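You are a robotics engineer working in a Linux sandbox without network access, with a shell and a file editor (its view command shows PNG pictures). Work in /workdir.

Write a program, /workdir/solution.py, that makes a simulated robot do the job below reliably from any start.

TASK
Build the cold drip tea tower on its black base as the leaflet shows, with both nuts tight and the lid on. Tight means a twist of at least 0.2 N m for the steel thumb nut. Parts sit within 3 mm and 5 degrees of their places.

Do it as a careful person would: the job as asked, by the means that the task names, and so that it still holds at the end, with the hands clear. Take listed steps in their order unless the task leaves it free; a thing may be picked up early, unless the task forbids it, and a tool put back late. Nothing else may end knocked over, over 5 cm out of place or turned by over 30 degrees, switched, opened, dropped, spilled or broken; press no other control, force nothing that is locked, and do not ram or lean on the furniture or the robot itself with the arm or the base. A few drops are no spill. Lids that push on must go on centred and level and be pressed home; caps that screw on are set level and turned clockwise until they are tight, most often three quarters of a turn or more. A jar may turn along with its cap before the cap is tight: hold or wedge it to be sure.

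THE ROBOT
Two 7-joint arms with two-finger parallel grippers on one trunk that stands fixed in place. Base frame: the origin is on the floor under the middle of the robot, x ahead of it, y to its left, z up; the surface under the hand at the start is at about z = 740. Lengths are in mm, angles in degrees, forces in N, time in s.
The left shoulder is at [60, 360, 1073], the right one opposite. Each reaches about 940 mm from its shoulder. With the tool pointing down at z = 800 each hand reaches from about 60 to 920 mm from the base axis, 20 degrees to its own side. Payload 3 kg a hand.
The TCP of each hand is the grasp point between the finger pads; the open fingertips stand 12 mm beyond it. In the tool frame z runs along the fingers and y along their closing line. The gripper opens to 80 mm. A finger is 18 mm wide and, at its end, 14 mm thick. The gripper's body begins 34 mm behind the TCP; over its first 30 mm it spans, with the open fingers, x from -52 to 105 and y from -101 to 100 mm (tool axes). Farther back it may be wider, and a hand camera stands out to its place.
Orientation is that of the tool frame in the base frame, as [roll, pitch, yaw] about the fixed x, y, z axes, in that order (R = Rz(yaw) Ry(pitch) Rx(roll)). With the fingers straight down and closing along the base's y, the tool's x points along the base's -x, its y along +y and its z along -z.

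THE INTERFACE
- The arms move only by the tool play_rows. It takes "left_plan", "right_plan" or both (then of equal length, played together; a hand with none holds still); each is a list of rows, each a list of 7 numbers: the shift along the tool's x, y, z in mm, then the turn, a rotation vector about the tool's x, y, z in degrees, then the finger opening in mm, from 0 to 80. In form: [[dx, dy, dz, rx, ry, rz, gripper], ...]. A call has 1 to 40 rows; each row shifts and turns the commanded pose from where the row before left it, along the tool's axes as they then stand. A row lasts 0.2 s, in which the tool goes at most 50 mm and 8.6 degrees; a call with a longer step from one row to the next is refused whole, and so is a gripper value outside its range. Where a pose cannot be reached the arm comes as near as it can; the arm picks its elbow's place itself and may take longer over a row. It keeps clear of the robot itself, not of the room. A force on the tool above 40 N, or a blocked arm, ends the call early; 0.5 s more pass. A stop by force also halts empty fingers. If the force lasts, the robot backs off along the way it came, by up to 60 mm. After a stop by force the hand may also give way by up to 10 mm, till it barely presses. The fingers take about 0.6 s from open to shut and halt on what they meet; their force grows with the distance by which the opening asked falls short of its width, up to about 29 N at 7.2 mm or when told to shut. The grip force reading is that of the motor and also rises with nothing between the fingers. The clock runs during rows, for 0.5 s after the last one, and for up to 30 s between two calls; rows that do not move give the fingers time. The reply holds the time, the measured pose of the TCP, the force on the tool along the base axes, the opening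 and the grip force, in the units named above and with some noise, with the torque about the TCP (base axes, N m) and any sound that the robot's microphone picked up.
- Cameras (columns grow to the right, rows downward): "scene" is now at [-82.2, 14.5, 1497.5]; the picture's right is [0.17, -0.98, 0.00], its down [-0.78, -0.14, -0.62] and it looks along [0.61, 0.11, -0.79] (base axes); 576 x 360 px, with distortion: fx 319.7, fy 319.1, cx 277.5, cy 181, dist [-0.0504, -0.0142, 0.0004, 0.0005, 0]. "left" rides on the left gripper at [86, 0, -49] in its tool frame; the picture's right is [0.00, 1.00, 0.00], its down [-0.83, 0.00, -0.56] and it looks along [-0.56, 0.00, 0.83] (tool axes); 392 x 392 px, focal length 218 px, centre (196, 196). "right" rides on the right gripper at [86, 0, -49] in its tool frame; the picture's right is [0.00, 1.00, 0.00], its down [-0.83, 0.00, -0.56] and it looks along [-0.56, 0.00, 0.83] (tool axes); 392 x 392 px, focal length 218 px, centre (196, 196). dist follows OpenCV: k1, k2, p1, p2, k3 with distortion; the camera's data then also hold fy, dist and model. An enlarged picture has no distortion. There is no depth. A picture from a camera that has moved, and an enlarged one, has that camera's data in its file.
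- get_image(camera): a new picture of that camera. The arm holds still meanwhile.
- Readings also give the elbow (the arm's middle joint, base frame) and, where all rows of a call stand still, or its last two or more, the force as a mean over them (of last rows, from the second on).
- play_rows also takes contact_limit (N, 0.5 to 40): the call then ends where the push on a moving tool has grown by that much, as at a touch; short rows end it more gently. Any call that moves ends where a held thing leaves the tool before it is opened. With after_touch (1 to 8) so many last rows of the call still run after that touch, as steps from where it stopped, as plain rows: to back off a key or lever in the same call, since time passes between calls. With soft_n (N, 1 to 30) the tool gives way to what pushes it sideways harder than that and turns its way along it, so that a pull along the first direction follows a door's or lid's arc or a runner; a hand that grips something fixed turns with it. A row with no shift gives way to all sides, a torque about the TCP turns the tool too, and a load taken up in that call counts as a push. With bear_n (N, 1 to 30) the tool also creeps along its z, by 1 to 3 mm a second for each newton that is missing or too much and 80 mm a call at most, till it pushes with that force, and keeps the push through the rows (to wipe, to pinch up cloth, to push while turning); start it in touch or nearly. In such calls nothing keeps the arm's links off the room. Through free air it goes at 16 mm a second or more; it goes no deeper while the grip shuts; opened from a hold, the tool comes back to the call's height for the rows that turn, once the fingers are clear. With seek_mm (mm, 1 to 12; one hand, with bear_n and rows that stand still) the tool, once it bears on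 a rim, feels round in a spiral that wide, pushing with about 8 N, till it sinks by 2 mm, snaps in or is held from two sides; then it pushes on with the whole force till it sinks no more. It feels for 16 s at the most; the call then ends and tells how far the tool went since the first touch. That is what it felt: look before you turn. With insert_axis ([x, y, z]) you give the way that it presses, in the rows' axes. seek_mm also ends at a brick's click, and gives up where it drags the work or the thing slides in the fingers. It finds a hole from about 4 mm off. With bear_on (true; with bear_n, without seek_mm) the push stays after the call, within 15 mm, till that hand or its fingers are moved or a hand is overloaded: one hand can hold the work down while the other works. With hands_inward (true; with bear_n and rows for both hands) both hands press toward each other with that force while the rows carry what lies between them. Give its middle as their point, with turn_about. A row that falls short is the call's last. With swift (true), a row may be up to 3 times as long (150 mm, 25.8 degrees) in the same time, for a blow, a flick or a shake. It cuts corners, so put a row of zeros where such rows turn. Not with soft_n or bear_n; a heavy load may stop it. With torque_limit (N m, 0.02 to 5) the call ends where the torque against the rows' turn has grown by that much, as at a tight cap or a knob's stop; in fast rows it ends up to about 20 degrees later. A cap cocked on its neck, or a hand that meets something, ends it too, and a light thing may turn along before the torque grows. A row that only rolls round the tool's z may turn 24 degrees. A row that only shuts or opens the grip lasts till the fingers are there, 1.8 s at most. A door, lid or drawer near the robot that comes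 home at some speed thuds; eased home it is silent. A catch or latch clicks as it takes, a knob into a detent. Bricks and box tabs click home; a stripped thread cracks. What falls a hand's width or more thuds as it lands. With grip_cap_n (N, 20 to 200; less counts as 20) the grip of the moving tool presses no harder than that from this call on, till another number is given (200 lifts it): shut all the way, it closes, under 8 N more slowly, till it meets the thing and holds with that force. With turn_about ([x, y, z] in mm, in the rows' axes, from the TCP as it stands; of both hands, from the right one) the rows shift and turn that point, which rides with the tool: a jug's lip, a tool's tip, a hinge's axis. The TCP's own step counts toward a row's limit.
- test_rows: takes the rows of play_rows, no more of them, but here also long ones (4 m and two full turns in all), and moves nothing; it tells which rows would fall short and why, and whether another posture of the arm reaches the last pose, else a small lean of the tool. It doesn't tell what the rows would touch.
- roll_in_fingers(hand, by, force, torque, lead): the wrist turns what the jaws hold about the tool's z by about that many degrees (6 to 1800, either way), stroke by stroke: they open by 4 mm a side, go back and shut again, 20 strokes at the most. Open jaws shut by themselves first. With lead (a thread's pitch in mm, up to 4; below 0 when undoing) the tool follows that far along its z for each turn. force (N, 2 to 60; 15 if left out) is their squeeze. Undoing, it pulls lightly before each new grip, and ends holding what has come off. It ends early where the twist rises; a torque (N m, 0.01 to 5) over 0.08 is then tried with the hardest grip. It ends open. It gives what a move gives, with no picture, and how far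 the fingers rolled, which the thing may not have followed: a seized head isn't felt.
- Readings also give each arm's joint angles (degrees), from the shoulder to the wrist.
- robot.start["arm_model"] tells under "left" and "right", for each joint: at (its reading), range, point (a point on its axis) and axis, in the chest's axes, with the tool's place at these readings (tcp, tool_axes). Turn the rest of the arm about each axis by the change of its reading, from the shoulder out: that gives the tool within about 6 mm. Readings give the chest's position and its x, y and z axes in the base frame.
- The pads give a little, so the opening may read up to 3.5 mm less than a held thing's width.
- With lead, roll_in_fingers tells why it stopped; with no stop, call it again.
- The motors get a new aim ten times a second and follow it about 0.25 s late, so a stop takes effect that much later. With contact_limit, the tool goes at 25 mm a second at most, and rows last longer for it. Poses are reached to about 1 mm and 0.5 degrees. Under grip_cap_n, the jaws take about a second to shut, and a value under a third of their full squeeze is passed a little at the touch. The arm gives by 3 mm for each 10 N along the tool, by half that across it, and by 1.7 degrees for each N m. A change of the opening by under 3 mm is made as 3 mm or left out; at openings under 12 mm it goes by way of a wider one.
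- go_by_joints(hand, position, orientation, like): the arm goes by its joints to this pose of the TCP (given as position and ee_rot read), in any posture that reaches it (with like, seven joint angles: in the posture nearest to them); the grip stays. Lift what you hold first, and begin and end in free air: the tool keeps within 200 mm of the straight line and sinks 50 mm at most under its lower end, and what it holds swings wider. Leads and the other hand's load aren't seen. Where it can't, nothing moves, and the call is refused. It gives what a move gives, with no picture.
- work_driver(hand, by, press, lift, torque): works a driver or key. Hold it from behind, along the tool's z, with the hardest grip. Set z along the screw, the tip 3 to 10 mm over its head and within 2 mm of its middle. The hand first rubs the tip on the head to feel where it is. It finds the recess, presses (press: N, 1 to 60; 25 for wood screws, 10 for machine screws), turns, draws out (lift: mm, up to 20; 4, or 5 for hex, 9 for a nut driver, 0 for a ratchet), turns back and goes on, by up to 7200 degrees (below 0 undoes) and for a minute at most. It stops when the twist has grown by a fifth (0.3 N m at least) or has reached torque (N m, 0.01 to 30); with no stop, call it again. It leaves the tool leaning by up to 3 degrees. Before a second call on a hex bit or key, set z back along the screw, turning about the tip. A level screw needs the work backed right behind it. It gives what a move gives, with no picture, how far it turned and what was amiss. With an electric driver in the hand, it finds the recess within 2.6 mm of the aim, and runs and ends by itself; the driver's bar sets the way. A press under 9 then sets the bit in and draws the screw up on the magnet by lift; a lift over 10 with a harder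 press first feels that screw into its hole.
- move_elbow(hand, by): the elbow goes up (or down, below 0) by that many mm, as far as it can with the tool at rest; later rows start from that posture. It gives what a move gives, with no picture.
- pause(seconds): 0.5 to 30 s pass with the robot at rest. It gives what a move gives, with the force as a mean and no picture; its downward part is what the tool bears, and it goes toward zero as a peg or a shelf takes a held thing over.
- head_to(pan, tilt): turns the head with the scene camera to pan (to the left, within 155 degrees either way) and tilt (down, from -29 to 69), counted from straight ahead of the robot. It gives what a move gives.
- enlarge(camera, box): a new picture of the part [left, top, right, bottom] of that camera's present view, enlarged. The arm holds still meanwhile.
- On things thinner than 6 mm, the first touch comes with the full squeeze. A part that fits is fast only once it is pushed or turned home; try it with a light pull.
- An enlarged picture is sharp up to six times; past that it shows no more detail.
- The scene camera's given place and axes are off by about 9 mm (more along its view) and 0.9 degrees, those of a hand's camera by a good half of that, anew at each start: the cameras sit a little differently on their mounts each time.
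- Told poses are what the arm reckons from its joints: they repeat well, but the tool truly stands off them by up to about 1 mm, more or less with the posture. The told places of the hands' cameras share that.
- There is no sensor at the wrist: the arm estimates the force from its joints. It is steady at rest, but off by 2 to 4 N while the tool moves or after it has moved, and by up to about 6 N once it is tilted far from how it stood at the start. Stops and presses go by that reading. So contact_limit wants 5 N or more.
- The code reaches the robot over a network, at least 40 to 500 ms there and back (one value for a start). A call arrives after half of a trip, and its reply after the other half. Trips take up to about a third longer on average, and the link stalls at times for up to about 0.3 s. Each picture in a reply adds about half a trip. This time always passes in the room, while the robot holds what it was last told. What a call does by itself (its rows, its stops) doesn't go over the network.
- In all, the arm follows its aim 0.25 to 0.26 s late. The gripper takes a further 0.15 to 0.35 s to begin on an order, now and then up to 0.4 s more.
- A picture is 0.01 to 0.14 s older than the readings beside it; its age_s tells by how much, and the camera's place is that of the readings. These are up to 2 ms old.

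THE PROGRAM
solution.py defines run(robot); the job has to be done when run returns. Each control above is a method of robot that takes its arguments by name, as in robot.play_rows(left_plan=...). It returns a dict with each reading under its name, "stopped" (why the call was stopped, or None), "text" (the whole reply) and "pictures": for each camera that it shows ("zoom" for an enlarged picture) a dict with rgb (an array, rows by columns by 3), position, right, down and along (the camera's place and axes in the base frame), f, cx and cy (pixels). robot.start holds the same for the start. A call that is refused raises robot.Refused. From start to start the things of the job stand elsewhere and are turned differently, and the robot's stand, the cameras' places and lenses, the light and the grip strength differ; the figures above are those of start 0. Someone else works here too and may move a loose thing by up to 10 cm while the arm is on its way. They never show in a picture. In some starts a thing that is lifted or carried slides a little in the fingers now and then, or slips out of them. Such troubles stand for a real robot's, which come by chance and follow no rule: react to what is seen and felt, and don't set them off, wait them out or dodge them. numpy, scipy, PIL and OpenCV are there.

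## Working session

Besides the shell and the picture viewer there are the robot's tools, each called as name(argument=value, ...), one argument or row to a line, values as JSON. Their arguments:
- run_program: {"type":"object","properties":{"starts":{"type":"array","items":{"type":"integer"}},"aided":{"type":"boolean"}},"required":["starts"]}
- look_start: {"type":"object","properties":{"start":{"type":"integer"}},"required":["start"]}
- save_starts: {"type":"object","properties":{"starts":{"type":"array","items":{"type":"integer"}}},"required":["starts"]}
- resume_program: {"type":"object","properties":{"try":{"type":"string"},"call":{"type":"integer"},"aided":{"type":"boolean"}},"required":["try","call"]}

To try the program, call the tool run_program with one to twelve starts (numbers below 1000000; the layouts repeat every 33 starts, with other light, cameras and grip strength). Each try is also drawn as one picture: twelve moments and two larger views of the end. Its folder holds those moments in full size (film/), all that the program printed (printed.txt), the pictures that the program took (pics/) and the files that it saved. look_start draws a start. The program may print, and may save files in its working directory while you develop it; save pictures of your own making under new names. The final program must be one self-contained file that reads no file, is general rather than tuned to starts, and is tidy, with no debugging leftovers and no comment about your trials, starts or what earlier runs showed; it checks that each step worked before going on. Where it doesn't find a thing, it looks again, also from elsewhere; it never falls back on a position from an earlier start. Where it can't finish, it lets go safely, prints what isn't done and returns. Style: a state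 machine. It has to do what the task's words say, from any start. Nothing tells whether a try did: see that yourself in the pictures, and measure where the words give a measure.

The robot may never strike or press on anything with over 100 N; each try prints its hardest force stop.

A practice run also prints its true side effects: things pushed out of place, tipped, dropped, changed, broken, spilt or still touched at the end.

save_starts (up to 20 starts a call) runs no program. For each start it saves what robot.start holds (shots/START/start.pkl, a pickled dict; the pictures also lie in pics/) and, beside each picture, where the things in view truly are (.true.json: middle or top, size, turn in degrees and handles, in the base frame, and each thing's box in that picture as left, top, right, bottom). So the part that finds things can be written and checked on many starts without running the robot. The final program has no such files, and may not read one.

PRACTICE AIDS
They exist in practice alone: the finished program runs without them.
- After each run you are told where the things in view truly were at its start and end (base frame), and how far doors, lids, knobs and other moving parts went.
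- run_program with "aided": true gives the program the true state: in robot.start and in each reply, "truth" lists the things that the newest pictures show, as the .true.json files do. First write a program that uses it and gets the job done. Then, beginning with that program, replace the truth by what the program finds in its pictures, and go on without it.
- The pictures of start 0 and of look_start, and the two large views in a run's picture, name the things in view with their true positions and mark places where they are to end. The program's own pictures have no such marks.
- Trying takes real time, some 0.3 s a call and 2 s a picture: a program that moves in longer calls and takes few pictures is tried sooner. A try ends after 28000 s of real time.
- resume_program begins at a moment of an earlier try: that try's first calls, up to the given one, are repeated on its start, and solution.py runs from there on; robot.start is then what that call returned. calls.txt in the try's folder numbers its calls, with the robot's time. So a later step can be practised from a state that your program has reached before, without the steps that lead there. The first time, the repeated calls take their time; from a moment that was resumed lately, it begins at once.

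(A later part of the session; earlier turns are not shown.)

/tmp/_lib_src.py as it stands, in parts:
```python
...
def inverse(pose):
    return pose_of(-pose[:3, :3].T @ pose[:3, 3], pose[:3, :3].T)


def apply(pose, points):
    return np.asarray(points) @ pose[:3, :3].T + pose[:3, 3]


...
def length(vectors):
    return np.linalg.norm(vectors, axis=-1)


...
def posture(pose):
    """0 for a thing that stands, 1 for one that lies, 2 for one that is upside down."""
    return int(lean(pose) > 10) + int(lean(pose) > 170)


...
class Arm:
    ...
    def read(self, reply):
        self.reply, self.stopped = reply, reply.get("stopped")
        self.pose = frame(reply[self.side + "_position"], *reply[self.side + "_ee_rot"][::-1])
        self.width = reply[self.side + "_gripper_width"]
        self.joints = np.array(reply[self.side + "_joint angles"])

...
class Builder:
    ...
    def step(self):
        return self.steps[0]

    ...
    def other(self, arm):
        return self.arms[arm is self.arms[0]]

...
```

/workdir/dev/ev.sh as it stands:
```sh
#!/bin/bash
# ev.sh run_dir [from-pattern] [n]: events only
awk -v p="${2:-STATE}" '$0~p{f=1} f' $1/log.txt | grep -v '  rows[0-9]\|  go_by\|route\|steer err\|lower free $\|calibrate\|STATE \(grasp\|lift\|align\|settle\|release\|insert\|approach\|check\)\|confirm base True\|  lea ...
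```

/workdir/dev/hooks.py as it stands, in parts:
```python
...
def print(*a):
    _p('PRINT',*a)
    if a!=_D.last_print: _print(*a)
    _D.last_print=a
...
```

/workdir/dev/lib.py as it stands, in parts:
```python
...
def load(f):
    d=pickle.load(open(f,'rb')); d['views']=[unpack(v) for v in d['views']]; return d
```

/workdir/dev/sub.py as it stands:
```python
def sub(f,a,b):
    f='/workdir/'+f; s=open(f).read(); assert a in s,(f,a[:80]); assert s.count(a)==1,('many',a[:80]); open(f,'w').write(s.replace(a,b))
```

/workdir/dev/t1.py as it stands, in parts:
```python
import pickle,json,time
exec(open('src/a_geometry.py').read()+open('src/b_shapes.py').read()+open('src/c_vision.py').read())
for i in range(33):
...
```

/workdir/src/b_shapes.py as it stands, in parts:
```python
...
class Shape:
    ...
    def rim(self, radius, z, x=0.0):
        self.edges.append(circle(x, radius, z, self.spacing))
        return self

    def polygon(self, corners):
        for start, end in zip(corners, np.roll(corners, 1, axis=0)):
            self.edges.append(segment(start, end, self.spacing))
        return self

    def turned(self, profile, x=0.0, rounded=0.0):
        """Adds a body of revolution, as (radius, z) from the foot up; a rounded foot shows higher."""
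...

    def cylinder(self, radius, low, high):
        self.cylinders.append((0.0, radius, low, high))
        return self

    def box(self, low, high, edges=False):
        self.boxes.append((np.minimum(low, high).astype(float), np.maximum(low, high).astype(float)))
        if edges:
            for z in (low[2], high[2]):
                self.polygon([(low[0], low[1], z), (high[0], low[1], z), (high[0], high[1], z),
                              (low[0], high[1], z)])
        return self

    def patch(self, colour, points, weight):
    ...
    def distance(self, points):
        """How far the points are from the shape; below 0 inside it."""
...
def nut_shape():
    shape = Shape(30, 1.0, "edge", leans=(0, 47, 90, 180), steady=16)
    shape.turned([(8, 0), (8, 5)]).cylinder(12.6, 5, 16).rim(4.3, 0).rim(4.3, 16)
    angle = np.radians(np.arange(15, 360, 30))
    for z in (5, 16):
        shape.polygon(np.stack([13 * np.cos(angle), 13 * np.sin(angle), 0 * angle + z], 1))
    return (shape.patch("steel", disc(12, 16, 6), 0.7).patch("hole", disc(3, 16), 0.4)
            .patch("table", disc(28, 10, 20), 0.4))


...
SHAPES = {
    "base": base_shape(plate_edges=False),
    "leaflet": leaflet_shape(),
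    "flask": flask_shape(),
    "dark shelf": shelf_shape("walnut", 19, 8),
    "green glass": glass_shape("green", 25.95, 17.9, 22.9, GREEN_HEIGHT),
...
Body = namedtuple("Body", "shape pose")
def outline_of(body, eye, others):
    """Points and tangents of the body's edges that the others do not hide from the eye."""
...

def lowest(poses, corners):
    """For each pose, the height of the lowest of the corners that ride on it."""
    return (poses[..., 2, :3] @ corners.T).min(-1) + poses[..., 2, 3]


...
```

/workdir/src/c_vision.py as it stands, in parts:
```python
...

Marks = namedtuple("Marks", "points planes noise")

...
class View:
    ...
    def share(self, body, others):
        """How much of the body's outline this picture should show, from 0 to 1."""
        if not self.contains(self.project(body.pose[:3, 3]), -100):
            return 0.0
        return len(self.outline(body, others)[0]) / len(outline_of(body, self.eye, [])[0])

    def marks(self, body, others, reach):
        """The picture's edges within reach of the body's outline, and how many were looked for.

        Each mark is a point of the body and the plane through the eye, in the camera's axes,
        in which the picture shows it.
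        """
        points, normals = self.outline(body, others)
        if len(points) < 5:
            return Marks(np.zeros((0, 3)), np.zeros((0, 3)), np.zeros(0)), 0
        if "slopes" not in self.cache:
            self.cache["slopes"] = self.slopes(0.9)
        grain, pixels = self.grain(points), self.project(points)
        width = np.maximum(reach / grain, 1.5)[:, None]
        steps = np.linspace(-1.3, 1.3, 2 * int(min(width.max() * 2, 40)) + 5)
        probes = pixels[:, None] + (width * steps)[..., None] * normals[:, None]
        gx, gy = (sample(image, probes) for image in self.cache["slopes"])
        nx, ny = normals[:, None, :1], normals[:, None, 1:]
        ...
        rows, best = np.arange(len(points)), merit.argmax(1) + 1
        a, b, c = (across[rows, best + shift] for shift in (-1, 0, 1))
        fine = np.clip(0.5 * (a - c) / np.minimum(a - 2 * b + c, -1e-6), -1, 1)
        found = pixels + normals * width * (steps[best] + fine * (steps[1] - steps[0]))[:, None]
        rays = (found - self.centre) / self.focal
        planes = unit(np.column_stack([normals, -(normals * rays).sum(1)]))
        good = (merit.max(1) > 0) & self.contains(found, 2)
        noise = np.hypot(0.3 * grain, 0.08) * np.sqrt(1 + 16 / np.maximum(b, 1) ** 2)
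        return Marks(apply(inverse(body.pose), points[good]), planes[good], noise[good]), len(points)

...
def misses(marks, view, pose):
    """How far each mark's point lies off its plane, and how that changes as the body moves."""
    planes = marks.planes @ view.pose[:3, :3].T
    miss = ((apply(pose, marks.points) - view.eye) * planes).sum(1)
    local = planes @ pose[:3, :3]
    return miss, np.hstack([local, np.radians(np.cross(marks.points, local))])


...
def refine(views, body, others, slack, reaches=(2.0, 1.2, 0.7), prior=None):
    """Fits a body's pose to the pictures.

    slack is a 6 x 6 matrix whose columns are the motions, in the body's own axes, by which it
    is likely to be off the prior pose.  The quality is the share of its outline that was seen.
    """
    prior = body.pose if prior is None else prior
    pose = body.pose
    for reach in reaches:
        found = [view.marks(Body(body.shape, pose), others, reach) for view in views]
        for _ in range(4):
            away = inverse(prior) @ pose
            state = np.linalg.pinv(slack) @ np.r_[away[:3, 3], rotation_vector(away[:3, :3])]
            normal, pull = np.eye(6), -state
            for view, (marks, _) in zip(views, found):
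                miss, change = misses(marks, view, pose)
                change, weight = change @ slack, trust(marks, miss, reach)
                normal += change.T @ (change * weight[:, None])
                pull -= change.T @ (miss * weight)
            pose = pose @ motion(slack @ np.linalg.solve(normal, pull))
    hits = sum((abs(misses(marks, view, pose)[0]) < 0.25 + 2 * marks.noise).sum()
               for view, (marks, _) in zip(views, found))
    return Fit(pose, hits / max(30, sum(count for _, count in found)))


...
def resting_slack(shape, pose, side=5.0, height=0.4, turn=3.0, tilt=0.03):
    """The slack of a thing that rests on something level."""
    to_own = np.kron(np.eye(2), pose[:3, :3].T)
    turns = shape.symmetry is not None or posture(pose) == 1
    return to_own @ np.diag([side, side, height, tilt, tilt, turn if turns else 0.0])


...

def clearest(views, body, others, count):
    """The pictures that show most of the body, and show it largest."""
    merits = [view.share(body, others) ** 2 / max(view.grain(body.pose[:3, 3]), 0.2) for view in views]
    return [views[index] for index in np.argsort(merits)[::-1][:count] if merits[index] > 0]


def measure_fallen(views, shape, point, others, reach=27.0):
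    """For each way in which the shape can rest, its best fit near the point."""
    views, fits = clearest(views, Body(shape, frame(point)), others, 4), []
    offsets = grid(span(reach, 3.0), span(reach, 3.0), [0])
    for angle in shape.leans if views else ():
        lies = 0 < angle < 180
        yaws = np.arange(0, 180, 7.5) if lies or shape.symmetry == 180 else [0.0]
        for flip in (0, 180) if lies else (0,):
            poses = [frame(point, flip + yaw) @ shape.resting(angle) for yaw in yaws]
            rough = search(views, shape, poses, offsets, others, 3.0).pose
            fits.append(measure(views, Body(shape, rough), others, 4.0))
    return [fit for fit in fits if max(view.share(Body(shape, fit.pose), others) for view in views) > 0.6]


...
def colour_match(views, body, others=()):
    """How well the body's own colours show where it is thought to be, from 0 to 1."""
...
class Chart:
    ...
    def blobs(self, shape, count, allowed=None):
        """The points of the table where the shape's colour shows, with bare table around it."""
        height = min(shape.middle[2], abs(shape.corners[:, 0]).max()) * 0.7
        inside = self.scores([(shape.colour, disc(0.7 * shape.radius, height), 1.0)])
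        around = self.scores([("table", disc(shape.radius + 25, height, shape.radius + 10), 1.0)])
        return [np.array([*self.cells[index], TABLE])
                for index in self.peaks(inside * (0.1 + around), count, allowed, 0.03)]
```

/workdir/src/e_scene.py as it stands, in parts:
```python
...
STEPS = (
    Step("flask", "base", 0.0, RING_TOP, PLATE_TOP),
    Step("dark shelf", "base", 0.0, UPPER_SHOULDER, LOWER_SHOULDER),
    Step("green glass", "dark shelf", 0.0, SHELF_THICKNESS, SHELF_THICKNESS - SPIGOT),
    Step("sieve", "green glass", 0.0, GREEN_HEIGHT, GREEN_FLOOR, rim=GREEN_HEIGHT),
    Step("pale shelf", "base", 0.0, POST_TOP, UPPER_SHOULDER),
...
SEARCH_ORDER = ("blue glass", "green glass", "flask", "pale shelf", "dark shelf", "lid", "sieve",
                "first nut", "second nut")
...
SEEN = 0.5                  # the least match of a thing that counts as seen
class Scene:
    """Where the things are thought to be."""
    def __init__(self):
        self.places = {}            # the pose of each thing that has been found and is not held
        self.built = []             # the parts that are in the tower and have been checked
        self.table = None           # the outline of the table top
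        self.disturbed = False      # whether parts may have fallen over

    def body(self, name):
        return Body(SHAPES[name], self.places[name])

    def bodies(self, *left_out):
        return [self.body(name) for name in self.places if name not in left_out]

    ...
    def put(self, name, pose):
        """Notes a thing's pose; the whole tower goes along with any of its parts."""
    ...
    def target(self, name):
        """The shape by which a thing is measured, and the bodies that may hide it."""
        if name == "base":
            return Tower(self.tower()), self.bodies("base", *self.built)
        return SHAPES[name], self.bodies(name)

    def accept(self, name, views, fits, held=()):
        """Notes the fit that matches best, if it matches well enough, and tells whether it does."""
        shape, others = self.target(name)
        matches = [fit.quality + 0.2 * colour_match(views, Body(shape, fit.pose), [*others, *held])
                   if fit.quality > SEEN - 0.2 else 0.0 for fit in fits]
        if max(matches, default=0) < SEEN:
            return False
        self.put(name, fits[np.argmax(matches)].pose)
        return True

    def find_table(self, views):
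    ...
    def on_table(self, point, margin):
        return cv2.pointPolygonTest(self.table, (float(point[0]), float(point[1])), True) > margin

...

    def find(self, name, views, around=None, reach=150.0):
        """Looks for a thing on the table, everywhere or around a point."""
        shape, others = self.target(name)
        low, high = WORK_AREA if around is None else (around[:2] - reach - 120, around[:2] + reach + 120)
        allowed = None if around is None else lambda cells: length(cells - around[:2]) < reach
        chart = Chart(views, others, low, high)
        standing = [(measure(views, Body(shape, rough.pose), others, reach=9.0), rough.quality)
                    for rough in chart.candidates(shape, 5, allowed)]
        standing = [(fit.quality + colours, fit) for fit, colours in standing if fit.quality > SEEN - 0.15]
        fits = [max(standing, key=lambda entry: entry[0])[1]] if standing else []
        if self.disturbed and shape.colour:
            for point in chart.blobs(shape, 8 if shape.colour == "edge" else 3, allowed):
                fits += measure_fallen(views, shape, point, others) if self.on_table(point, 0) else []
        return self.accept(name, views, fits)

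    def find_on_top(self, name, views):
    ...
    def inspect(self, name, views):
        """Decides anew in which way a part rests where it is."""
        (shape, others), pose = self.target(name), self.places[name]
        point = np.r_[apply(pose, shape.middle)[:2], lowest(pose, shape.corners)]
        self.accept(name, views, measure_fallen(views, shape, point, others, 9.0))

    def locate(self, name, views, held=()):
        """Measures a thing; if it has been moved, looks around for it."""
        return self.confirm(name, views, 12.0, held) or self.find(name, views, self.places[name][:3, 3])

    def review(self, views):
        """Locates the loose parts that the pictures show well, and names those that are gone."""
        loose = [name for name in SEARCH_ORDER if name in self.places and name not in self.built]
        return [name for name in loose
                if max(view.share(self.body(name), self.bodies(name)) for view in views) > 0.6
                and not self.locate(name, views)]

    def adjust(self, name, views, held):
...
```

View /workdir/v/b.png

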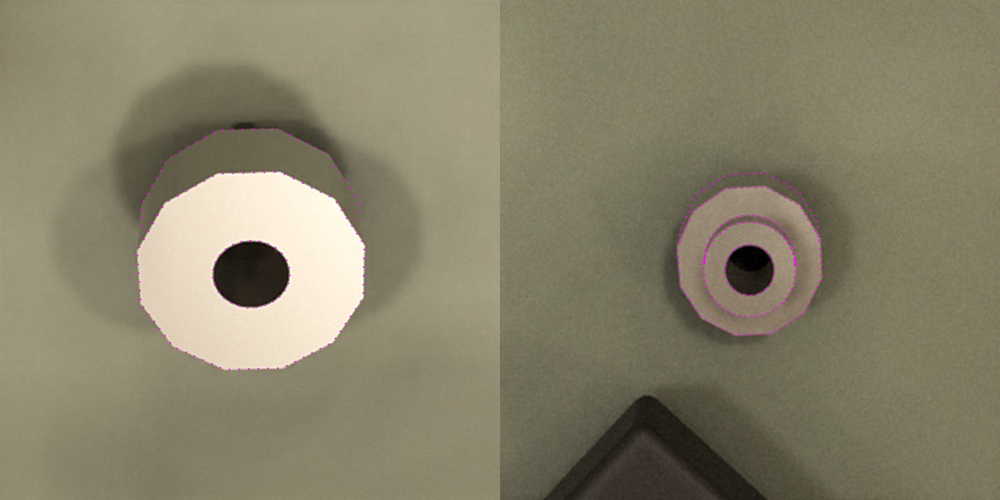

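View /workdir/v/a.png

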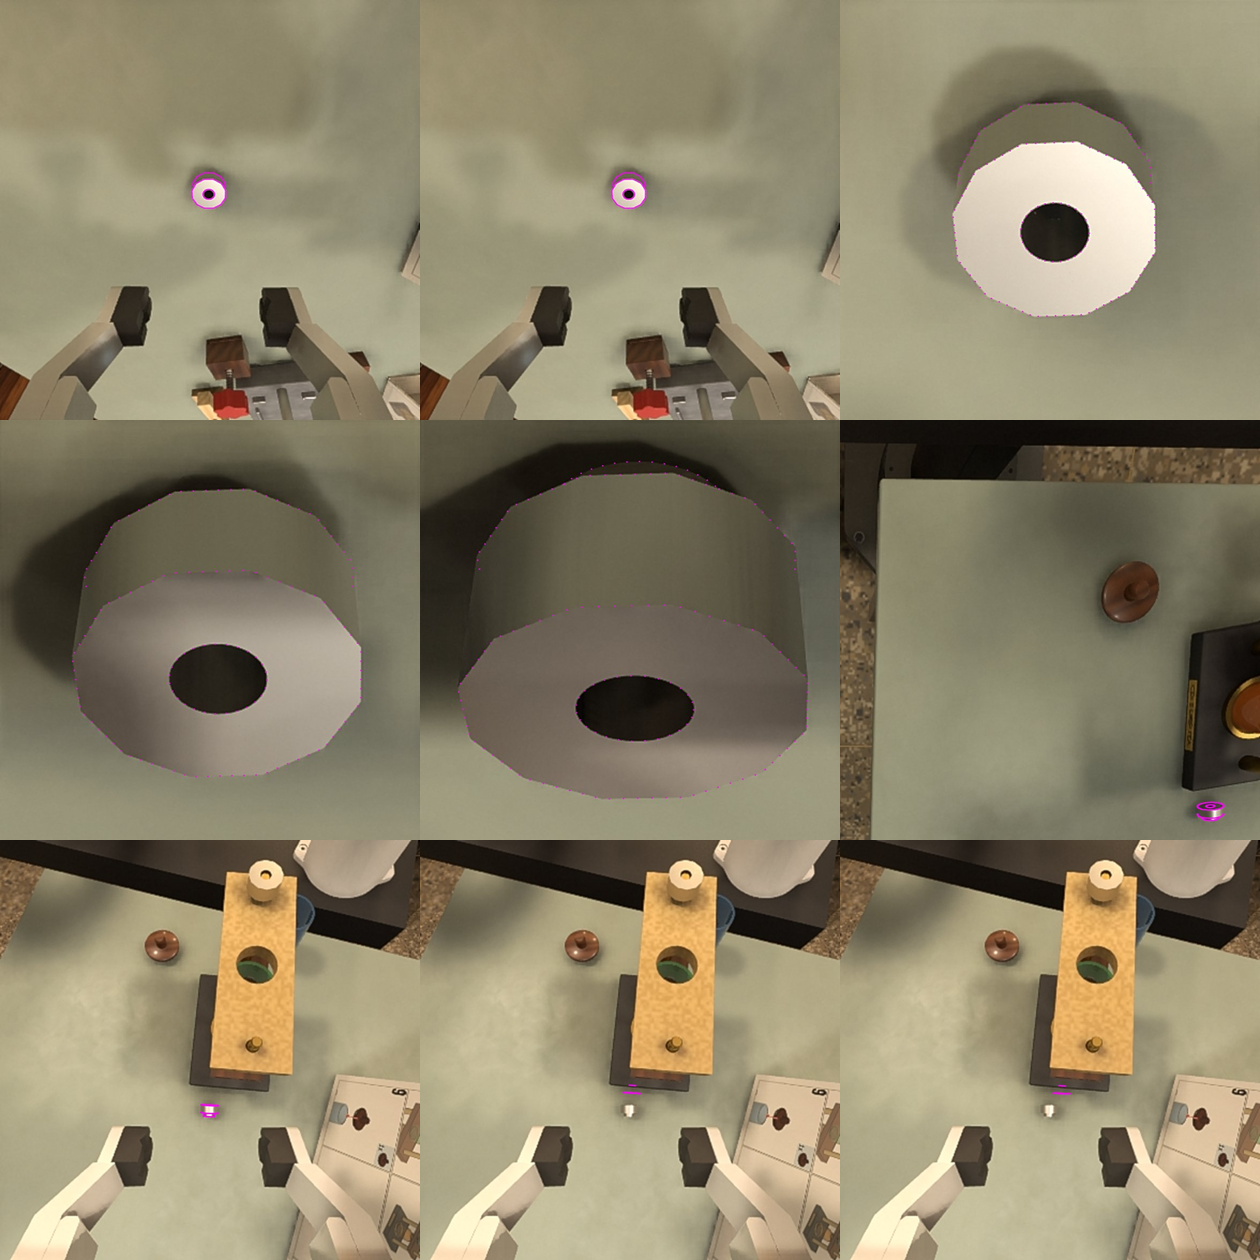

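```bash
cd /workdir && dev/ev.sh runs/016_start39 "STATE choose" 16; echo; dev/ev.sh runs/016_start35 "INJECTED DROP flask" 60 | grep -v "held\|adjust" | sed -n '5,40p'; echo;  dev/ev.sh runs/016_start37 "INJECTED DROP flask" 130 | grep -v "adjust\|confirm" | cut -c1-170 | head -64
```

```text
[ 95.1 c66] STATE choose flask
[ 95.1 c66] choose flask right RELAY w 56 tilt 45 gap 17 ease 12 [876.48 -0.96 786.29] part lean 0
[ 131.8 c76] accept confirm flask True q [0.99] col 0.43 [876.74 -0.56 740.2 ] yaw -0.00 lean 0.00 moved [ 0.26 0.41 -0.08] | truth-est [ 0.26 0.56 -0.2 ] yaw -9.0 tilt 0
[ 131.8 c76] accept confirm flask True q [0.99] col 0.43 [876.73 -0.56 740.16] yaw -0.00 lean 0.00 moved [-0.01 -0. -0.05] | truth-est [ 0.26 0.56 -0.16] yaw -9.0 tilt 0
[ 137.2 c79] accept confirm flask False q [0.07] col 0.00 [879.64 -4.7 740.12] yaw -0.00 lean 0.00 moved [ 2.91 -4.13 -0.03] | truth-est [-51.64 27.7 -0.12] yaw -10.0 tilt 0
[ 137.2 c79] PRINT grasp, flask: the part is not under the fingers
[ 137.2 c79] STATE recover flask
[ 140.7 c81] STATE survey flask
[ 162.8 c97] accept find flask True q [0.54 0.54 0.54 0.54] col 0.82 [827.78 22.63 740.13] yaw -0.00 lean 0.00 moved | truth-est [ 0.22 0.37 -0.13] yaw -10.0 tilt 0
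[ 162.8 c97] STATE choose flask
[ 162.8 c97] choose flask right RELAY w 56 tilt 30 gap 39 ease 27 [827.78 22.63 786.13] part lean 0
[ 192.5 c107] accept confirm flask True q [0.76] col 0.36 [827.45 22.92 739.93] yaw -0.00 lean 0.00 moved [-0.33 0.29 -0.2 ] | truth-est [0.55 0.07 0.07] yaw -10.0 tilt 0
[ 192.5 c107] accept confirm flask True q [0.77] col 0.36 [827.42 22.91 739.83] yaw -0.00 lean 0.00 moved [-0.03 -0.02 -0.1 ] | truth-est [0.58 0.09 0.17] yaw -10.0 tilt 0
[ 192.5 c108] accept inspect flask True q [0.91 0.71 0.28 0.26] col 0.33 [827.66 23.05 740.35] yaw -0.00 lean 0.00 moved [0.23 0.14 0.52] | truth-est [ 0.34 -0.05 -0.35] yaw -10.0 tilt 0
[ 198.8 c111] accept confirm flask True q [0.87] col 0.40 [827.91 22.9 740.18] yaw -0.00 lean 0.01 moved [ 0.25 -0.15 -0.18] | truth-est [ 0.08 0.1 -0.18] yaw -10.0 tilt 0
[ 203.2 c113] accept confirm flask True q [0.87] col 0.50 [827.82 23.01 740.45] yaw -0.00 lean 0.03 moved [-0.09 0.11 0.28] | truth-est [ 0.17 -0.01 -0.45] yaw -10.0 tilt 0

[ 138.2 c86] STATE set_down flask
[ 138.2 c87] PRINT set_down, flask: the part is not seen in the fingers
[ 138.2 c87] STATE recover flask
[ 138.2 c87] STATE set_down flask
[ 138.2 c88] PRINT set_down, flask: the part is not seen in the fingers
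[ 138.2 c88] STATE recover flask
[ 138.2 c88] STATE set_down flask
[ 138.2 c89] PRINT set_down, flask: the part is not seen in the fingers
[ 138.2 c89] STATE recover flask
[ 138.2 c89] STATE set_down flask
[ 144.5 c91] PRINT set_down, flask: the part has left the fingers
[ 144.5 c91] STATE recover flask
[ 145.8 c92] STATE survey flask
[ 165.9 c110] accept confirm green glass True q [0.45] col 0.97 [912.67 117.94 739.93] yaw 0.00 lean 0.00 moved [2.77 1.84 0. ] | truth-est [-1.67 -1.94 -0.08] yaw 148.0 tilt 0
[ 165.9 c110] accept find flask True q [0.59 0.59 0.57 0.43] col 0.68 [ 612.73 -236.63 739.63] yaw 0.00 lean 0.00 moved | truth-est [ 0.26 -0.37 0.37] yaw 173.0 tilt 0
[ 165.9 c110] STATE choose flask
[ 165.9 c110] choose flask right direct w 56 tilt 0 gap 22 ease 51 [ 612.74 -236.63 787.63] part lean 0
[ 185.1 c118] accept confirm flask True q [0.68] col 0.58 [ 612.58 -236.73 739.34] yaw -0.00 lean 0.00 moved [-0.16 -0.1 -0.3 ] | truth-est [ 0.42 -0.27 0.66] yaw 173.0 tilt 0
[ 185.1 c118] accept confirm dark shelf False q [0.1] col 0.12 [ 600.69 -208.86 739.93] yaw 160.09 lean 0.01 moved [ 8.97 -12.47 -0.05] | truth-est [-51.69 -47.14 0.07] yaw 130.0 tilt 0
[ 185.1 c118] accept find dark shelf True q [0.9 0.9 0.9 0.46] col 0.95 [ 548.81 -255.55 739.75] yaw 129.60 lean 0.00 moved [-42.92 -59.15 -0.23] | truth-est [ 0.19 -0.45 0.25] yaw 130.0 til
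[ 185.1 c118] accept confirm flask True q [0.68] col 0.66 [ 612.57 -236.63 739.19] yaw -0.00 lean 0.01 moved [-0. 0.1 -0.15] | truth-est [ 0.42 -0.37 0.81] yaw 173.0 tilt 0
[ 185.1 c119] accept inspect flask True q [0.85 0.54 0.36 0.31] col 0.65 [ 612.59 -236.84 740.03] yaw 0.00 lean 0.00 moved [ 0.01 -0.21 0.84] | truth-est [ 0.42 -0.16 -0.03] yaw 173.0 tilt 0
[ 185.1 c119] STATE choose flask
[ 185.1 c119] choose flask right direct w 56 tilt 0 gap 31 ease 51 [ 612.58 -236.84 788.03] part lean 0
[ 190.4 c122] accept confirm flask True q [0.66] col 0.70 [ 612.55 -236.43 739.42] yaw 0.00 lean 0.01 moved [-0.04 0.41 -0.61] | truth-est [ 0.45 -0.57 0.58] yaw 173.0 tilt 0
[ 190.4 c122] accept confirm flask True q [0.65] col 0.71 [ 612.65 -236.33 739.15] yaw 0.00 lean 0.01 moved [ 0.1 0.1 -0.27] | truth-est [ 0.35 -0.67 0.85] yaw 173.0 tilt 0
[ 190.4 c123] accept inspect flask True q [0.81 0.53 0.33 0.26] col 0.71 [ 612.61 -236.73 739.78] yaw 0.00 lean 0.01 moved [-0.04 -0.4 0.63] | truth-est [ 0.39 -0.26 0.22] yaw 173.0 tilt 0
[ 195.7 c126] accept confirm flask True q [0.78] col 0.78 [ 612.71 -236.77 739.98] yaw 0.00 lean 0.01 moved [ 0.09 -0.04 0.2 ] | truth-est [ 0.29 -0.22 0.02] yaw 173.0 tilt 0
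[ 199.4 c128] accept confirm flask True q [0.76] col 0.92 [ 612.87 -236.53 739.96] yaw 0.00 lean 0.02 moved [ 0.16 0.24 -0.02] | truth-est [ 0.13 -0.46 0.04] yaw 173.0 tilt 0
[ 204.4 c131] STATE carry flask
[ 221.4 c137] lower free foot 41.0 (entry 31.5 seat 24.0) off [ 0.12 -1.36] lean 0.2 yaw 41.6
[ 228.3 c142] lower free foot 25.5 (entry 31.5 seat 24.0) off [-0.47 0.12] lean 0.2 yaw 41.8
[ 232.7 c145] lower TOUCH foot 24.2 (entry 31.5 seat 24.0) off [0.47 0.01] lean 0.2 yaw 41.9
[ 239.7 c150] accept find_in_tower flask True q [0.8] col 0.00 [591.17 13.93 764.53] yaw 92.53 lean 0.01 moved [0.06 0.19 0.53] | truth-est [-0.17 0.07 -0.53] yaw -95.0 tilt 0
[ 239.7 c150] in tower flask off place [0.35 0.1 0.53] lean 0.0
[ 239.7 c150] STATE choose dark shelf

[ 135.2 c87] PRINT INJECTED DROP flask tilt -5
[ 138.7 c89] STATE carry flask
[ 140.1 c90] PRINT carry, flask: the part has left the fingers
[ 140.1 c90] STATE recover flask
[ 141.4 c91] STATE survey flask
[ 155.7 c105] accept find flask True q [0.66 0.66 0.59 0.57] col 0.64 [798.7 -34.43 805.98] yaw 180.00 lean 180.00 moved | truth-est [18.3 6.43 -4.98] yaw 113.0 tilt 90
[ 155.7 c105] STATE choose flask
[ 155.7 c105] choose flask right RELAY w 56 tilt 30 gap 38 ease 31 [798.7 -34.43 789.98] part lean 180
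[ 183.0 c114] accept find flask True q [0.6 0.58 0.38 0.38] col 0.50 [783.94 -40.02 768.34] yaw -14.02 lean 90.00 moved [-26.74 -2.24 -37.67] | truth-est [ 2.48 -0.38 -0.
[ 183.0 c115] accept inspect flask True q [0.68 0.45 0.3 0.27] col 0.51 [783.76 -40.75 768.69] yaw 3.13 lean 89.99 moved [-0.18 -0.72 0.34] | truth-est [ 2.71 0.22 -0.69]
[ 183.0 c115] STATE choose flask
[ 183.0 c115] choose flask right RELAY w 56 tilt 23 gap 25 ease 29 [806.55 -33.07 773.44] part lean 90
[ 193.1 c120] accept inspect flask True q [0.7 0.39 0.37 0.29] col 0.67 [785.17 -39.77 768.08] yaw -132.68 lean 90.01 moved [ 0.08 -0.03 0.01] | truth-est [ 1.43 -1.05 -0
[ 209.3 c129] STATE set_down flask
[ 209.3 c130] held flask q 0.88 foot [23.75 0.45 -1.71] moved [-0.62 0.45 0.02] turn [ 0. -1.47 0.21] | truth-est [-1.76 -1.34 -0.77] yaw 110.0 tilt 90
[ 218.7 c135] accept dark shelf no fits
[ 218.7 c135] accept find sieve False q [0.4 0.4 0.34 0.3 ] col 0.02 [ 644.26 -113.98 762.1 ] yaw -125.09 lean 106.00 moved [-10.62 -80.27 21.32] | truth-est [-4.17 58.33
[ 218.7 c135] held flask q 0.93 foot [25.58 0.42 -2.01] moved [ 1.83 -0.02 -0.29] turn [-0. 0.26 -0.03] | truth-est [-0.05 -1.83 -0.65] yaw -25.0 tilt 91
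[ 230.2 c137] lower TOUCH 
[ 235.3 c141] STATE choose flask
[ 235.3 c141] choose flask left RELAY w 56 tilt 38 gap 32 ease 49 [ 561.65 -131.42 767.75] part lean 90
[ 257.2 c154] accept inspect flask True q [0.64 0.4 0.37 0.21] col 0.74 [ 547.6 -174.38 769.2 ] yaw 71.87 lean 90.00 moved [ 0.16 -0.13 1.45] | truth-est [ 1.18 2.01 -2.2
[ 274.7 c164] STATE set_down flask
[ 274.7 c165] held flask q 0.70 foot [33.85 -0.28 24.49] moved [ 0.36 -0.28 -0.86] turn [ 0.15 0.99 -0.44] | truth-est [ 1.33 2.07 -1. ] yaw -21.0 tilt 91
[ 285.2 c170] held flask q 0.65 foot [34.11 -0.27 24.46] moved [ 0.26 0. -0.03] turn [-0.01 0.04 0.04] | truth-est [ 0.49 -0.03 -0.01] yaw -99.0 tilt 12
[ 298.7 c176] STATE choose flask
[ 298.7 c176] choose flask right direct w 56 tilt 0 gap 40 ease 47 [ 560.7 -137.98 788.57] part lean 0
[ 317.9 c189] accept inspect flask True q [0.85 0.63 0.44 0.41] col 0.48 [ 560.88 -135.61 739.81] yaw -84.00 lean 0.02 moved [-0.08 -0.09 0.35] | truth-est [ 0.11 -0.4 0.
[ 332.7 c197] STATE carry flask
[ 338.3 c200] held flask q 0.68 foot [ 0. 0.51 48.15] moved [-0.52 0.51 0.17] turn [-0.15 -0.18 0.01] | truth-est [ 1.46 -0.9 0.32] yaw 59.0 tilt 0
[ 351.6 c203] lower free foot 41.3 (entry 31.5 seat 24.0) off [-0.59 -0.15] lean 0.2 yaw -41.9
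[ 351.6 c204] held flask q 0.79 foot [ 0.34 0.4 47.76] moved [ 0.34 -0.11 -0.39] turn [ 0.11 -0.32 -0. ] | truth-est [ 1.27 0.36 -0.71] yaw 59.0 tilt 0
[ 356.9 c206] lower free foot 25.7 (entry 31.5 seat 24.0) off [0.1 0.43] lean 0.2 yaw -42.0
[ 360.5 c208] lower TOUCH foot 23.9 (entry 31.5 seat 24.0) off [-0.13 0.21] lean 0.2 yaw -42.0
[ 368.1 c213] accept find_in_tower flask True q [0.8] col 0.00 [456.86 154.88 764.29] yaw 154.54 lean 0.02 moved [0.14 0.03 0.29] | truth-est [ 1.13 0.11 -0.29] yaw 59.0 
[ 368.1 c213] in tower flask off place [ 0.01 -0.22 0.29] lean 0.0
[ 368.1 c213] STATE choose dark shelf
[ 368.1 c213] choose dark shelf left RELAY w 58 tilt 18 gap 22 ease 53 [625.17 72.51 755.22] part lean 0
[ 386.8 c224] accept inspect dark shelf True q [0.96] col 0.94 [628.53 130.44 740.06] yaw 88.23 lean 0.00 moved [-0.15 -0.05 0.81] | truth-est [ 0.47 -1.44 -0.06] yaw 88.
[ 414.3 c236] STATE set_down dark shelf
[ 414.3 c237] held dark shelf q 0.89 foot [51.94 0.13 34.65] moved [-0.01 0.13 0.22] turn [0.14 0.19 0.11] | truth-est [-0.15 -0.64 0.31] yaw 88.0 tilt 0
[ 421.2 c241] held dark shelf q 0.95 foot [52.39 0.15 34.34] moved [ 0.46 0.01 -0.31] turn [-0.11 0.09 -0.02] | truth-est [ 0.37 0.17 -0.46] yaw -30.0 tilt 0
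[ 434.2 c247] STATE choose dark shelf
[ 434.2 c247] choose dark shelf right direct w 12 tilt 0 gap 36 ease 52 [ 582.83 -159.42 754.76] part lean 0
[ 453.2 c260] accept inspect dark shelf True q [0.98] col 0.94 [ 593.71 -139.19 739.62] yaw 150.13 lean 0.01 moved [-0.03 0.04 0.03] | truth-est [0.29 0.19 0.38] yaw -30.
[ 468.1 c268] STATE carry dark shelf
[ 475.3 c271] held dark shelf q 0.92 foot [ -0.19 -23.75 14.86] moved [ 0.2 -0.88 -0.17] turn [-0.27 -0. 0.14] | truth-est [ 0.76 -0.61 0.16] yaw 154.0 tilt 0
[ 480.9 c273] lower free foot 203.4 (entry 196.0 seat 104.0) off [-0.03 -0.45] lean 0.3 yaw -0.3
[ 480.9 c274] held dark shelf q 0.87 foot [ -0.18 -23.74 14.91] moved [0.01 0.01 0.05] turn [-0.11 -0.04 0.01] | truth-est [ 0.74 -0.35 0.81] yaw 154.0 tilt 0
[ 493.4 c278] lower free foot 105.7 (entry 196.0 seat 104.0) off [0.4 0.43] lean 0.0 yaw -0.1
[ 499.6 c282] lower TOUCH foot 103.6 (entry 196.0 seat 104.0) off [0.35 0.1 ] lean 0.1 yaw -0.1
[ 506.0 c287] accept find_in_tower dark shelf True q [0.99] col 0.97 [457.15 155.11 843.33] yaw 154.68 lean 0.00 moved [-0.17 -0.07 -0.67] | truth-est [ 0.85 -0.11 0.67] 
[ 506.0 c287] in tower dark shelf off place [-0.14 -0.22 -0.67] lean 0.0
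[ 506.0 c287] STATE choose green glass
[ 506.0 c287] choose green glass left RELAY w 52 tilt 30 gap 44 ease 29 [878.9 99.69 808.53] part lean 0
[ 527.4 c299] accept inspect green glass True q [0.82 0.42 0.31 0.3 ] col 0.95 [877.99 98.97 740.58] yaw -0.00 lean 0.01 moved [-0.79 0.32 0.93] | truth-est [-1. 0.03 -0.
[ 545.7 c310] STATE set_down green glass
[ 545.7 c311] held green glass q 0.82 foot [38.7 -0.24 59.67] moved [ 3.81 -0.24 -0.9 ] turn [ 0.39 0.84 -0.54] | truth-est [-1.31 -0.47 -1.21] yaw -127.0 tilt 0
[ 552.9 c315] held green glass q 0.89 foot [38.66 -0.17 59.79] moved [-0.05 0.07 0.12] turn [-0.3 -0.07 0.37] | truth-est [ 0.4 1.56 -0.45] yaw 149.0 tilt 1
[ 567.0 c321] STATE choose green glass
[ 567.0 c321] choose green glass right direct w 52 tilt 0 gap 53 ease 41 [ 559.5 -142.03 803.81] part lean 0
[ 584.2 c332] accept inspect green glass True q [0.98 0.42 0.32 0.29] col 0.78 [ 559.79 -140.24 739.7 ] yaw -102.00 lean 0.01 moved [-0.07 0.14 0.33] | truth-est [ 0.2 -0
[ 599.2 c340] STATE carry green glass
[ 604.9 c343] held green glass q 0.85 foot [-0.69 0.2 63.53] moved [-0.46 0.2 0.22] turn [ 0.06 -0.22 -0. ] | truth-est [ 0.85 -0.35 0.07] yaw -44.0 tilt 0
```

```bash
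cd /workdir && python3 - <<'EOF'
exec(open('/workdir/dev/sub.py').read())
# ---- shapes
sub('src/b_shapes.py','''    def cylinder(self, radius, low, high):
        self.cylinders.append((0.0, radius, low, high))
        return self
''','''    def cylinder(self, radius, low, high):
        self.cylinders.append((0.0, radius, low, high))
        return self

    def prism(self, radius, sides, low, high):
        angle = (np.arange(sides) + 0.5) * 2 * np.pi / sides
        for z in (low, high):
            self.polygon(np.stack([radius * np.cos(angle), radius * np.sin(angle), 0 * angle + z], 1))
        flats = radius * np.cos(np.pi / sides)
        self.walls.append((0.0, (radius + flats) / 2, low, (radius + flats) / 2, high))
        return self.cylinder(flats, low, high)
''')
sub('src/b_shapes.py','''    shape.turned([(8, 0), (8, 5)]).cylinder(12.6, 5, 16).rim(4.3, 0).rim(4.3, 16)
    angle = np.radians(np.arange(15, 360, 30))
    for z in (5, 16):
        shape.polygon(np.stack([13 * np.cos(angle), 13 * np.sin(angle), 0 * angle + z], 1))
''','''    shape.turned([(8, 0), (8, 5)]).prism(13, 12, 5, 16).rim(4.3, 0).rim(4.3, 16)
''')
sub('src/b_shapes.py','''def lowest(poses, corners):''','''def overlap(body, others):
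    """How deep the body's edges reach into the others."""
    points = apply(body.pose, np.vstack([points for points, _ in body.shape.edges]))
    return -min((other.shape.distance(apply(inverse(other.pose), points)).min() for other in others), default=0)


def lowest(poses, corners):''')
# ---- vision
sub('src/c_vision.py','Marks = namedtuple("Marks", "points planes noise")','Marks = namedtuple("Marks", "points planes noise worth")')
sub('src/c_vision.py','''        in which the picture shows it.
        """''','''        in which the picture shows it.  Marks are worth more where few edges run their way.
        """''')
sub('src/c_vision.py','Marks(np.zeros((0, 3)), np.zeros((0, 3)), np.zeros(0)), 0','Marks(np.zeros((0, 3)), np.zeros((0, 3)), np.zeros(0), np.zeros(0)), 0')
sub('src/c_vision.py','''        return Marks(apply(inverse(body.pose), points[good]), planes[good], noise[good]), len(points)''',
'''        worth = (normals @ np.linalg.inv(normals.T @ normals / len(points) + 0.05 * np.eye(2)) * normals).sum(1)
        own = apply(inverse(body.pose), points)
        return Marks(own[good], planes[good], noise[good], 0.55 * worth[good]), len(points)''')
sub('src/c_vision.py','''    hits = sum((abs(misses(marks, view, pose)[0]) < 0.25 + 2 * marks.noise).sum()''','''    hits = sum(marks.worth[abs(misses(marks, view, pose)[0]) < 0.25 + 2 * marks.noise].sum()''')
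sub('src/c_vision.py','''    return [fit for fit in fits if max(view.share(Body(shape, fit.pose), others) for view in views) > 0.6]
''','''    return [fit for fit in fits if shown(views, Body(shape, fit.pose), others)
            and overlap(Body(shape, fit.pose), others) < 3]
''')
sub('src/c_vision.py','''def clearest(views, body, others, count):''','''def shown(views, body, others):
    """Whether one of the pictures should show most of the body."""
    return any(view.share(body, others) > 0.6 for view in views)


def clearest(views, body, others, count):''')
# ---- scene
sub('src/e_scene.py','''        matches = [fit.quality + 0.2 * colour_match(views, Body(shape, fit.pose), [*others, *held])
                   if fit.quality > SEEN - 0.2 else 0.0 for fit in fits]
        if max(matches, default=0) < SEEN:
            return False
        self.put(name, fits[np.argmax(matches)].pose)
        return True
''','''        bodies = [Body(shape, fit.pose) for fit in fits]
        matches = [fit.quality + 0.2 * colour_match(views, body, [*others, *held])
                   if fit.quality > SEEN - 0.2 else 0.0 for fit, body in zip(fits, bodies)]
        if max(matches, default=0) < SEEN:
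            return False
        # Of two outlines that both match, the longer one explains more of the picture.
        sizes = [np.mean([len(outline_of(body, view.eye, [])[0]) for view in views]) for body in bodies]
        self.put(name, fits[np.argmax((np.array(matches) - SEEN) * sizes)].pose)
        return True
''')
sub('src/e_scene.py','''        self.disturbed = False      # whether parts may have fallen over
''','''        self.disturbed = False      # whether parts may have fallen over
        self.mistakes = []          # points where the next part was not, though it had seemed so
''')
sub('src/e_scene.py','''    def find(self, name, views, around=None, reach=150.0):
        """Looks for a thing on the table, everywhere or around a point."""''','''    def find(self, name, views, around=None, fallen=False, reach=150.0):
        """Looks for a thing on the table, everywhere or around a point, standing or also fallen."""''')
sub('src/e_scene.py','''        if self.disturbed and shape.colour:
            for point in chart.blobs(shape, 8 if shape.colour == "edge" else 3, allowed):
                fits += measure_fallen(views, shape, point, others) if self.on_table(point, 0) else []
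        return self.accept(name, views, fits)
''','''        for point in chart.blobs(shape, 10 if shape.colour == "edge" else 3, allowed) if fallen else ():
            fits += measure_fallen(views, shape, point, others) if self.on_table(point, -10) else []
        return self.accept(name, views, [fit for fit in fits if all(
            length(apply(fit.pose, shape.middle) - mistake) > 12 for mistake in self.mistakes)])
''')
sub('src/e_scene.py','''        self.accept(name, views, measure_fallen(views, shape, point, others, 9.0))
''','''        return self.accept(name, views, measure_fallen(views, shape, point, others, 9.0))
''')
sub('src/e_scene.py','''    def review(self, views):
        """Locates the loose parts that the pictures show well, and names those that are gone."""
        loose = [name for name in SEARCH_ORDER if name in self.places and name not in self.built]
        return [name for name in loose
                if max(view.share(self.body(name), self.bodies(name)) for view in views) > 0.6
                and not self.locate(name, views)]
''','''    def review(self, views, held=()):
        """Locates the parts for later steps that the pictures show well, and names those that are gone."""
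        later = [step.part for step in STEPS[len(self.built) + 1:] if step.part in self.places]
        return [name for name in later if shown(views, self.body(name), [*self.bodies(name), *held])
                and not self.locate(name, views, held)]
''')
EOF
cat > dev/t20.py <<'EOF'
"quality of recorded single-view fits, old against new"
exec(open('/workdir/dev/lib.py').read())
from collections import defaultdict
res=defaultdict(list)
for f in sorted(glob.glob('runs/01[46]*/d*_measure.pkl'))[::2]+sorted(glob.glob('runs/01[46]*/d*_held.pkl'))[::2]:
    d=load(f); v=d['views']; n=d['name']; pose,q=d['fit']
    if 'held' in f.split('/')[-1]:
        r=refine(v,Body(SHAPES[n],v[0].tool@pose),[],np.eye(6)*0.3,(0.7,)); res['held '+n].append((q,r.quality)); continue
    sc=Scene(); sc.places=d['before']; sc.built=d['built']; sh,others=sc.target(n); others=others+[Body(SHAPES[a],p) for a,p in d['held']]
    r=refine(v,Body(sh,pose),others,resting_slack(sh,pose),(0.7,)); res[n+(' lying' if posture(pose) else '')].append((q,r.quality))
for k,a in sorted(res.items()):
    a=np.array(a); a=a[a[:,0]>0.4]
    if len(a): print(k,len(a),'old',np.percentile(a[:,0],[0,10,50]),'new',np.percentile(a[:,1],[0,10,50]),'diff',np.percentile(a[:,1]-a[:,0],[0,10,50,100]))
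EOF
OMP_NUM_THREADS=1 python3 dev/t20.py
```

```text
base 22 old [0.72 0.73 0.76] new [0.7  0.72 0.77] diff [-0.07 -0.03 -0.    0.01]
dark shelf 28 old [0.83 0.88 0.96] new [0.83 0.86 0.95] diff [-0.09 -0.02 -0.01  0.04]
first nut 25 old [0.58 0.69 0.82] new [0.59 0.72 0.84] diff [-0.06 -0.02  0.02  0.13]
first nut lying 10 old [0.55 0.55 0.58] new [0.59 0.6  0.62] diff [0.   0.01 0.04 0.05]
flask 31 old [0.65 0.68 0.78] new [0.64 0.67 0.77] diff [-0.03 -0.01 -0.01  0.02]
flask lying 7 old [0.53 0.57 0.6 ] new [0.53 0.55 0.62] diff [-0.03 -0.01  0.    0.04]
green glass 24 old [0.46 0.74 0.85] new [0.44 0.73 0.85] diff [-0.03 -0.01 -0.01  0.02]
green glass lying 2 old [0.69 0.73 0.85] new [0.68 0.71 0.84] diff [-0.02 -0.02 -0.01 -0.  ]
held dark shelf 9 old [0.87 0.9  0.93] new [0.85 0.88 0.93] diff [-0.02 -0.02 -0.01  0.  ]
held first nut 3 old [0.8  0.83 0.94] new [0.81 0.83 0.9 ] diff [-0.04 -0.03 -0.02  0.01]
held flask 9 old [0.41 0.42 0.65] new [0.35 0.38 0.65] diff [-0.15 -0.08 -0.01  0.02]
held green glass 7 old [0.82 0.83 0.89] new [0.8  0.83 0.88] diff [-0.04 -0.03 -0.    0.02]
held pale shelf 6 old [0.92 0.93 0.97] new [0.92 0.92 0.96] diff [-0.02 -0.02  0.    0.01]
held second nut 1 old [0.96 0.96 0.96] new [0.91 0.91 0.91] diff [-0.06 -0.06 -0.06 -0.06]
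held sieve 3 old [0.81 0.82 0.87] new [0.81 0.82 0.86] diff [-0.01 -0.01 -0.    0.  ]
lid 3 old [0.53 0.56 0.66] new [0.51 0.54 0.67] diff [-0.02 -0.02  0.    0.  ]
pale shelf 16 old [0.9  0.95 1.  ] new [0.89 0.93 0.99] diff [-0.02 -0.02 -0.01  0.  ]
second nut 4 old [0.82 0.85 0.94] new [0.82 0.85 0.92] diff [-0.03 -0.02 -0.01 -0.  ]
second nut lying 10 old [0.4  0.45 0.77] new [0.37 0.38 0.51] diff [-0.48 -0.47 -0.15 -0.  ]
sieve 14 old [0.78 0.79 0.88] new [0.76 0.77 0.87] diff [-0.03 -0.02 -0.01  0.  ]
```

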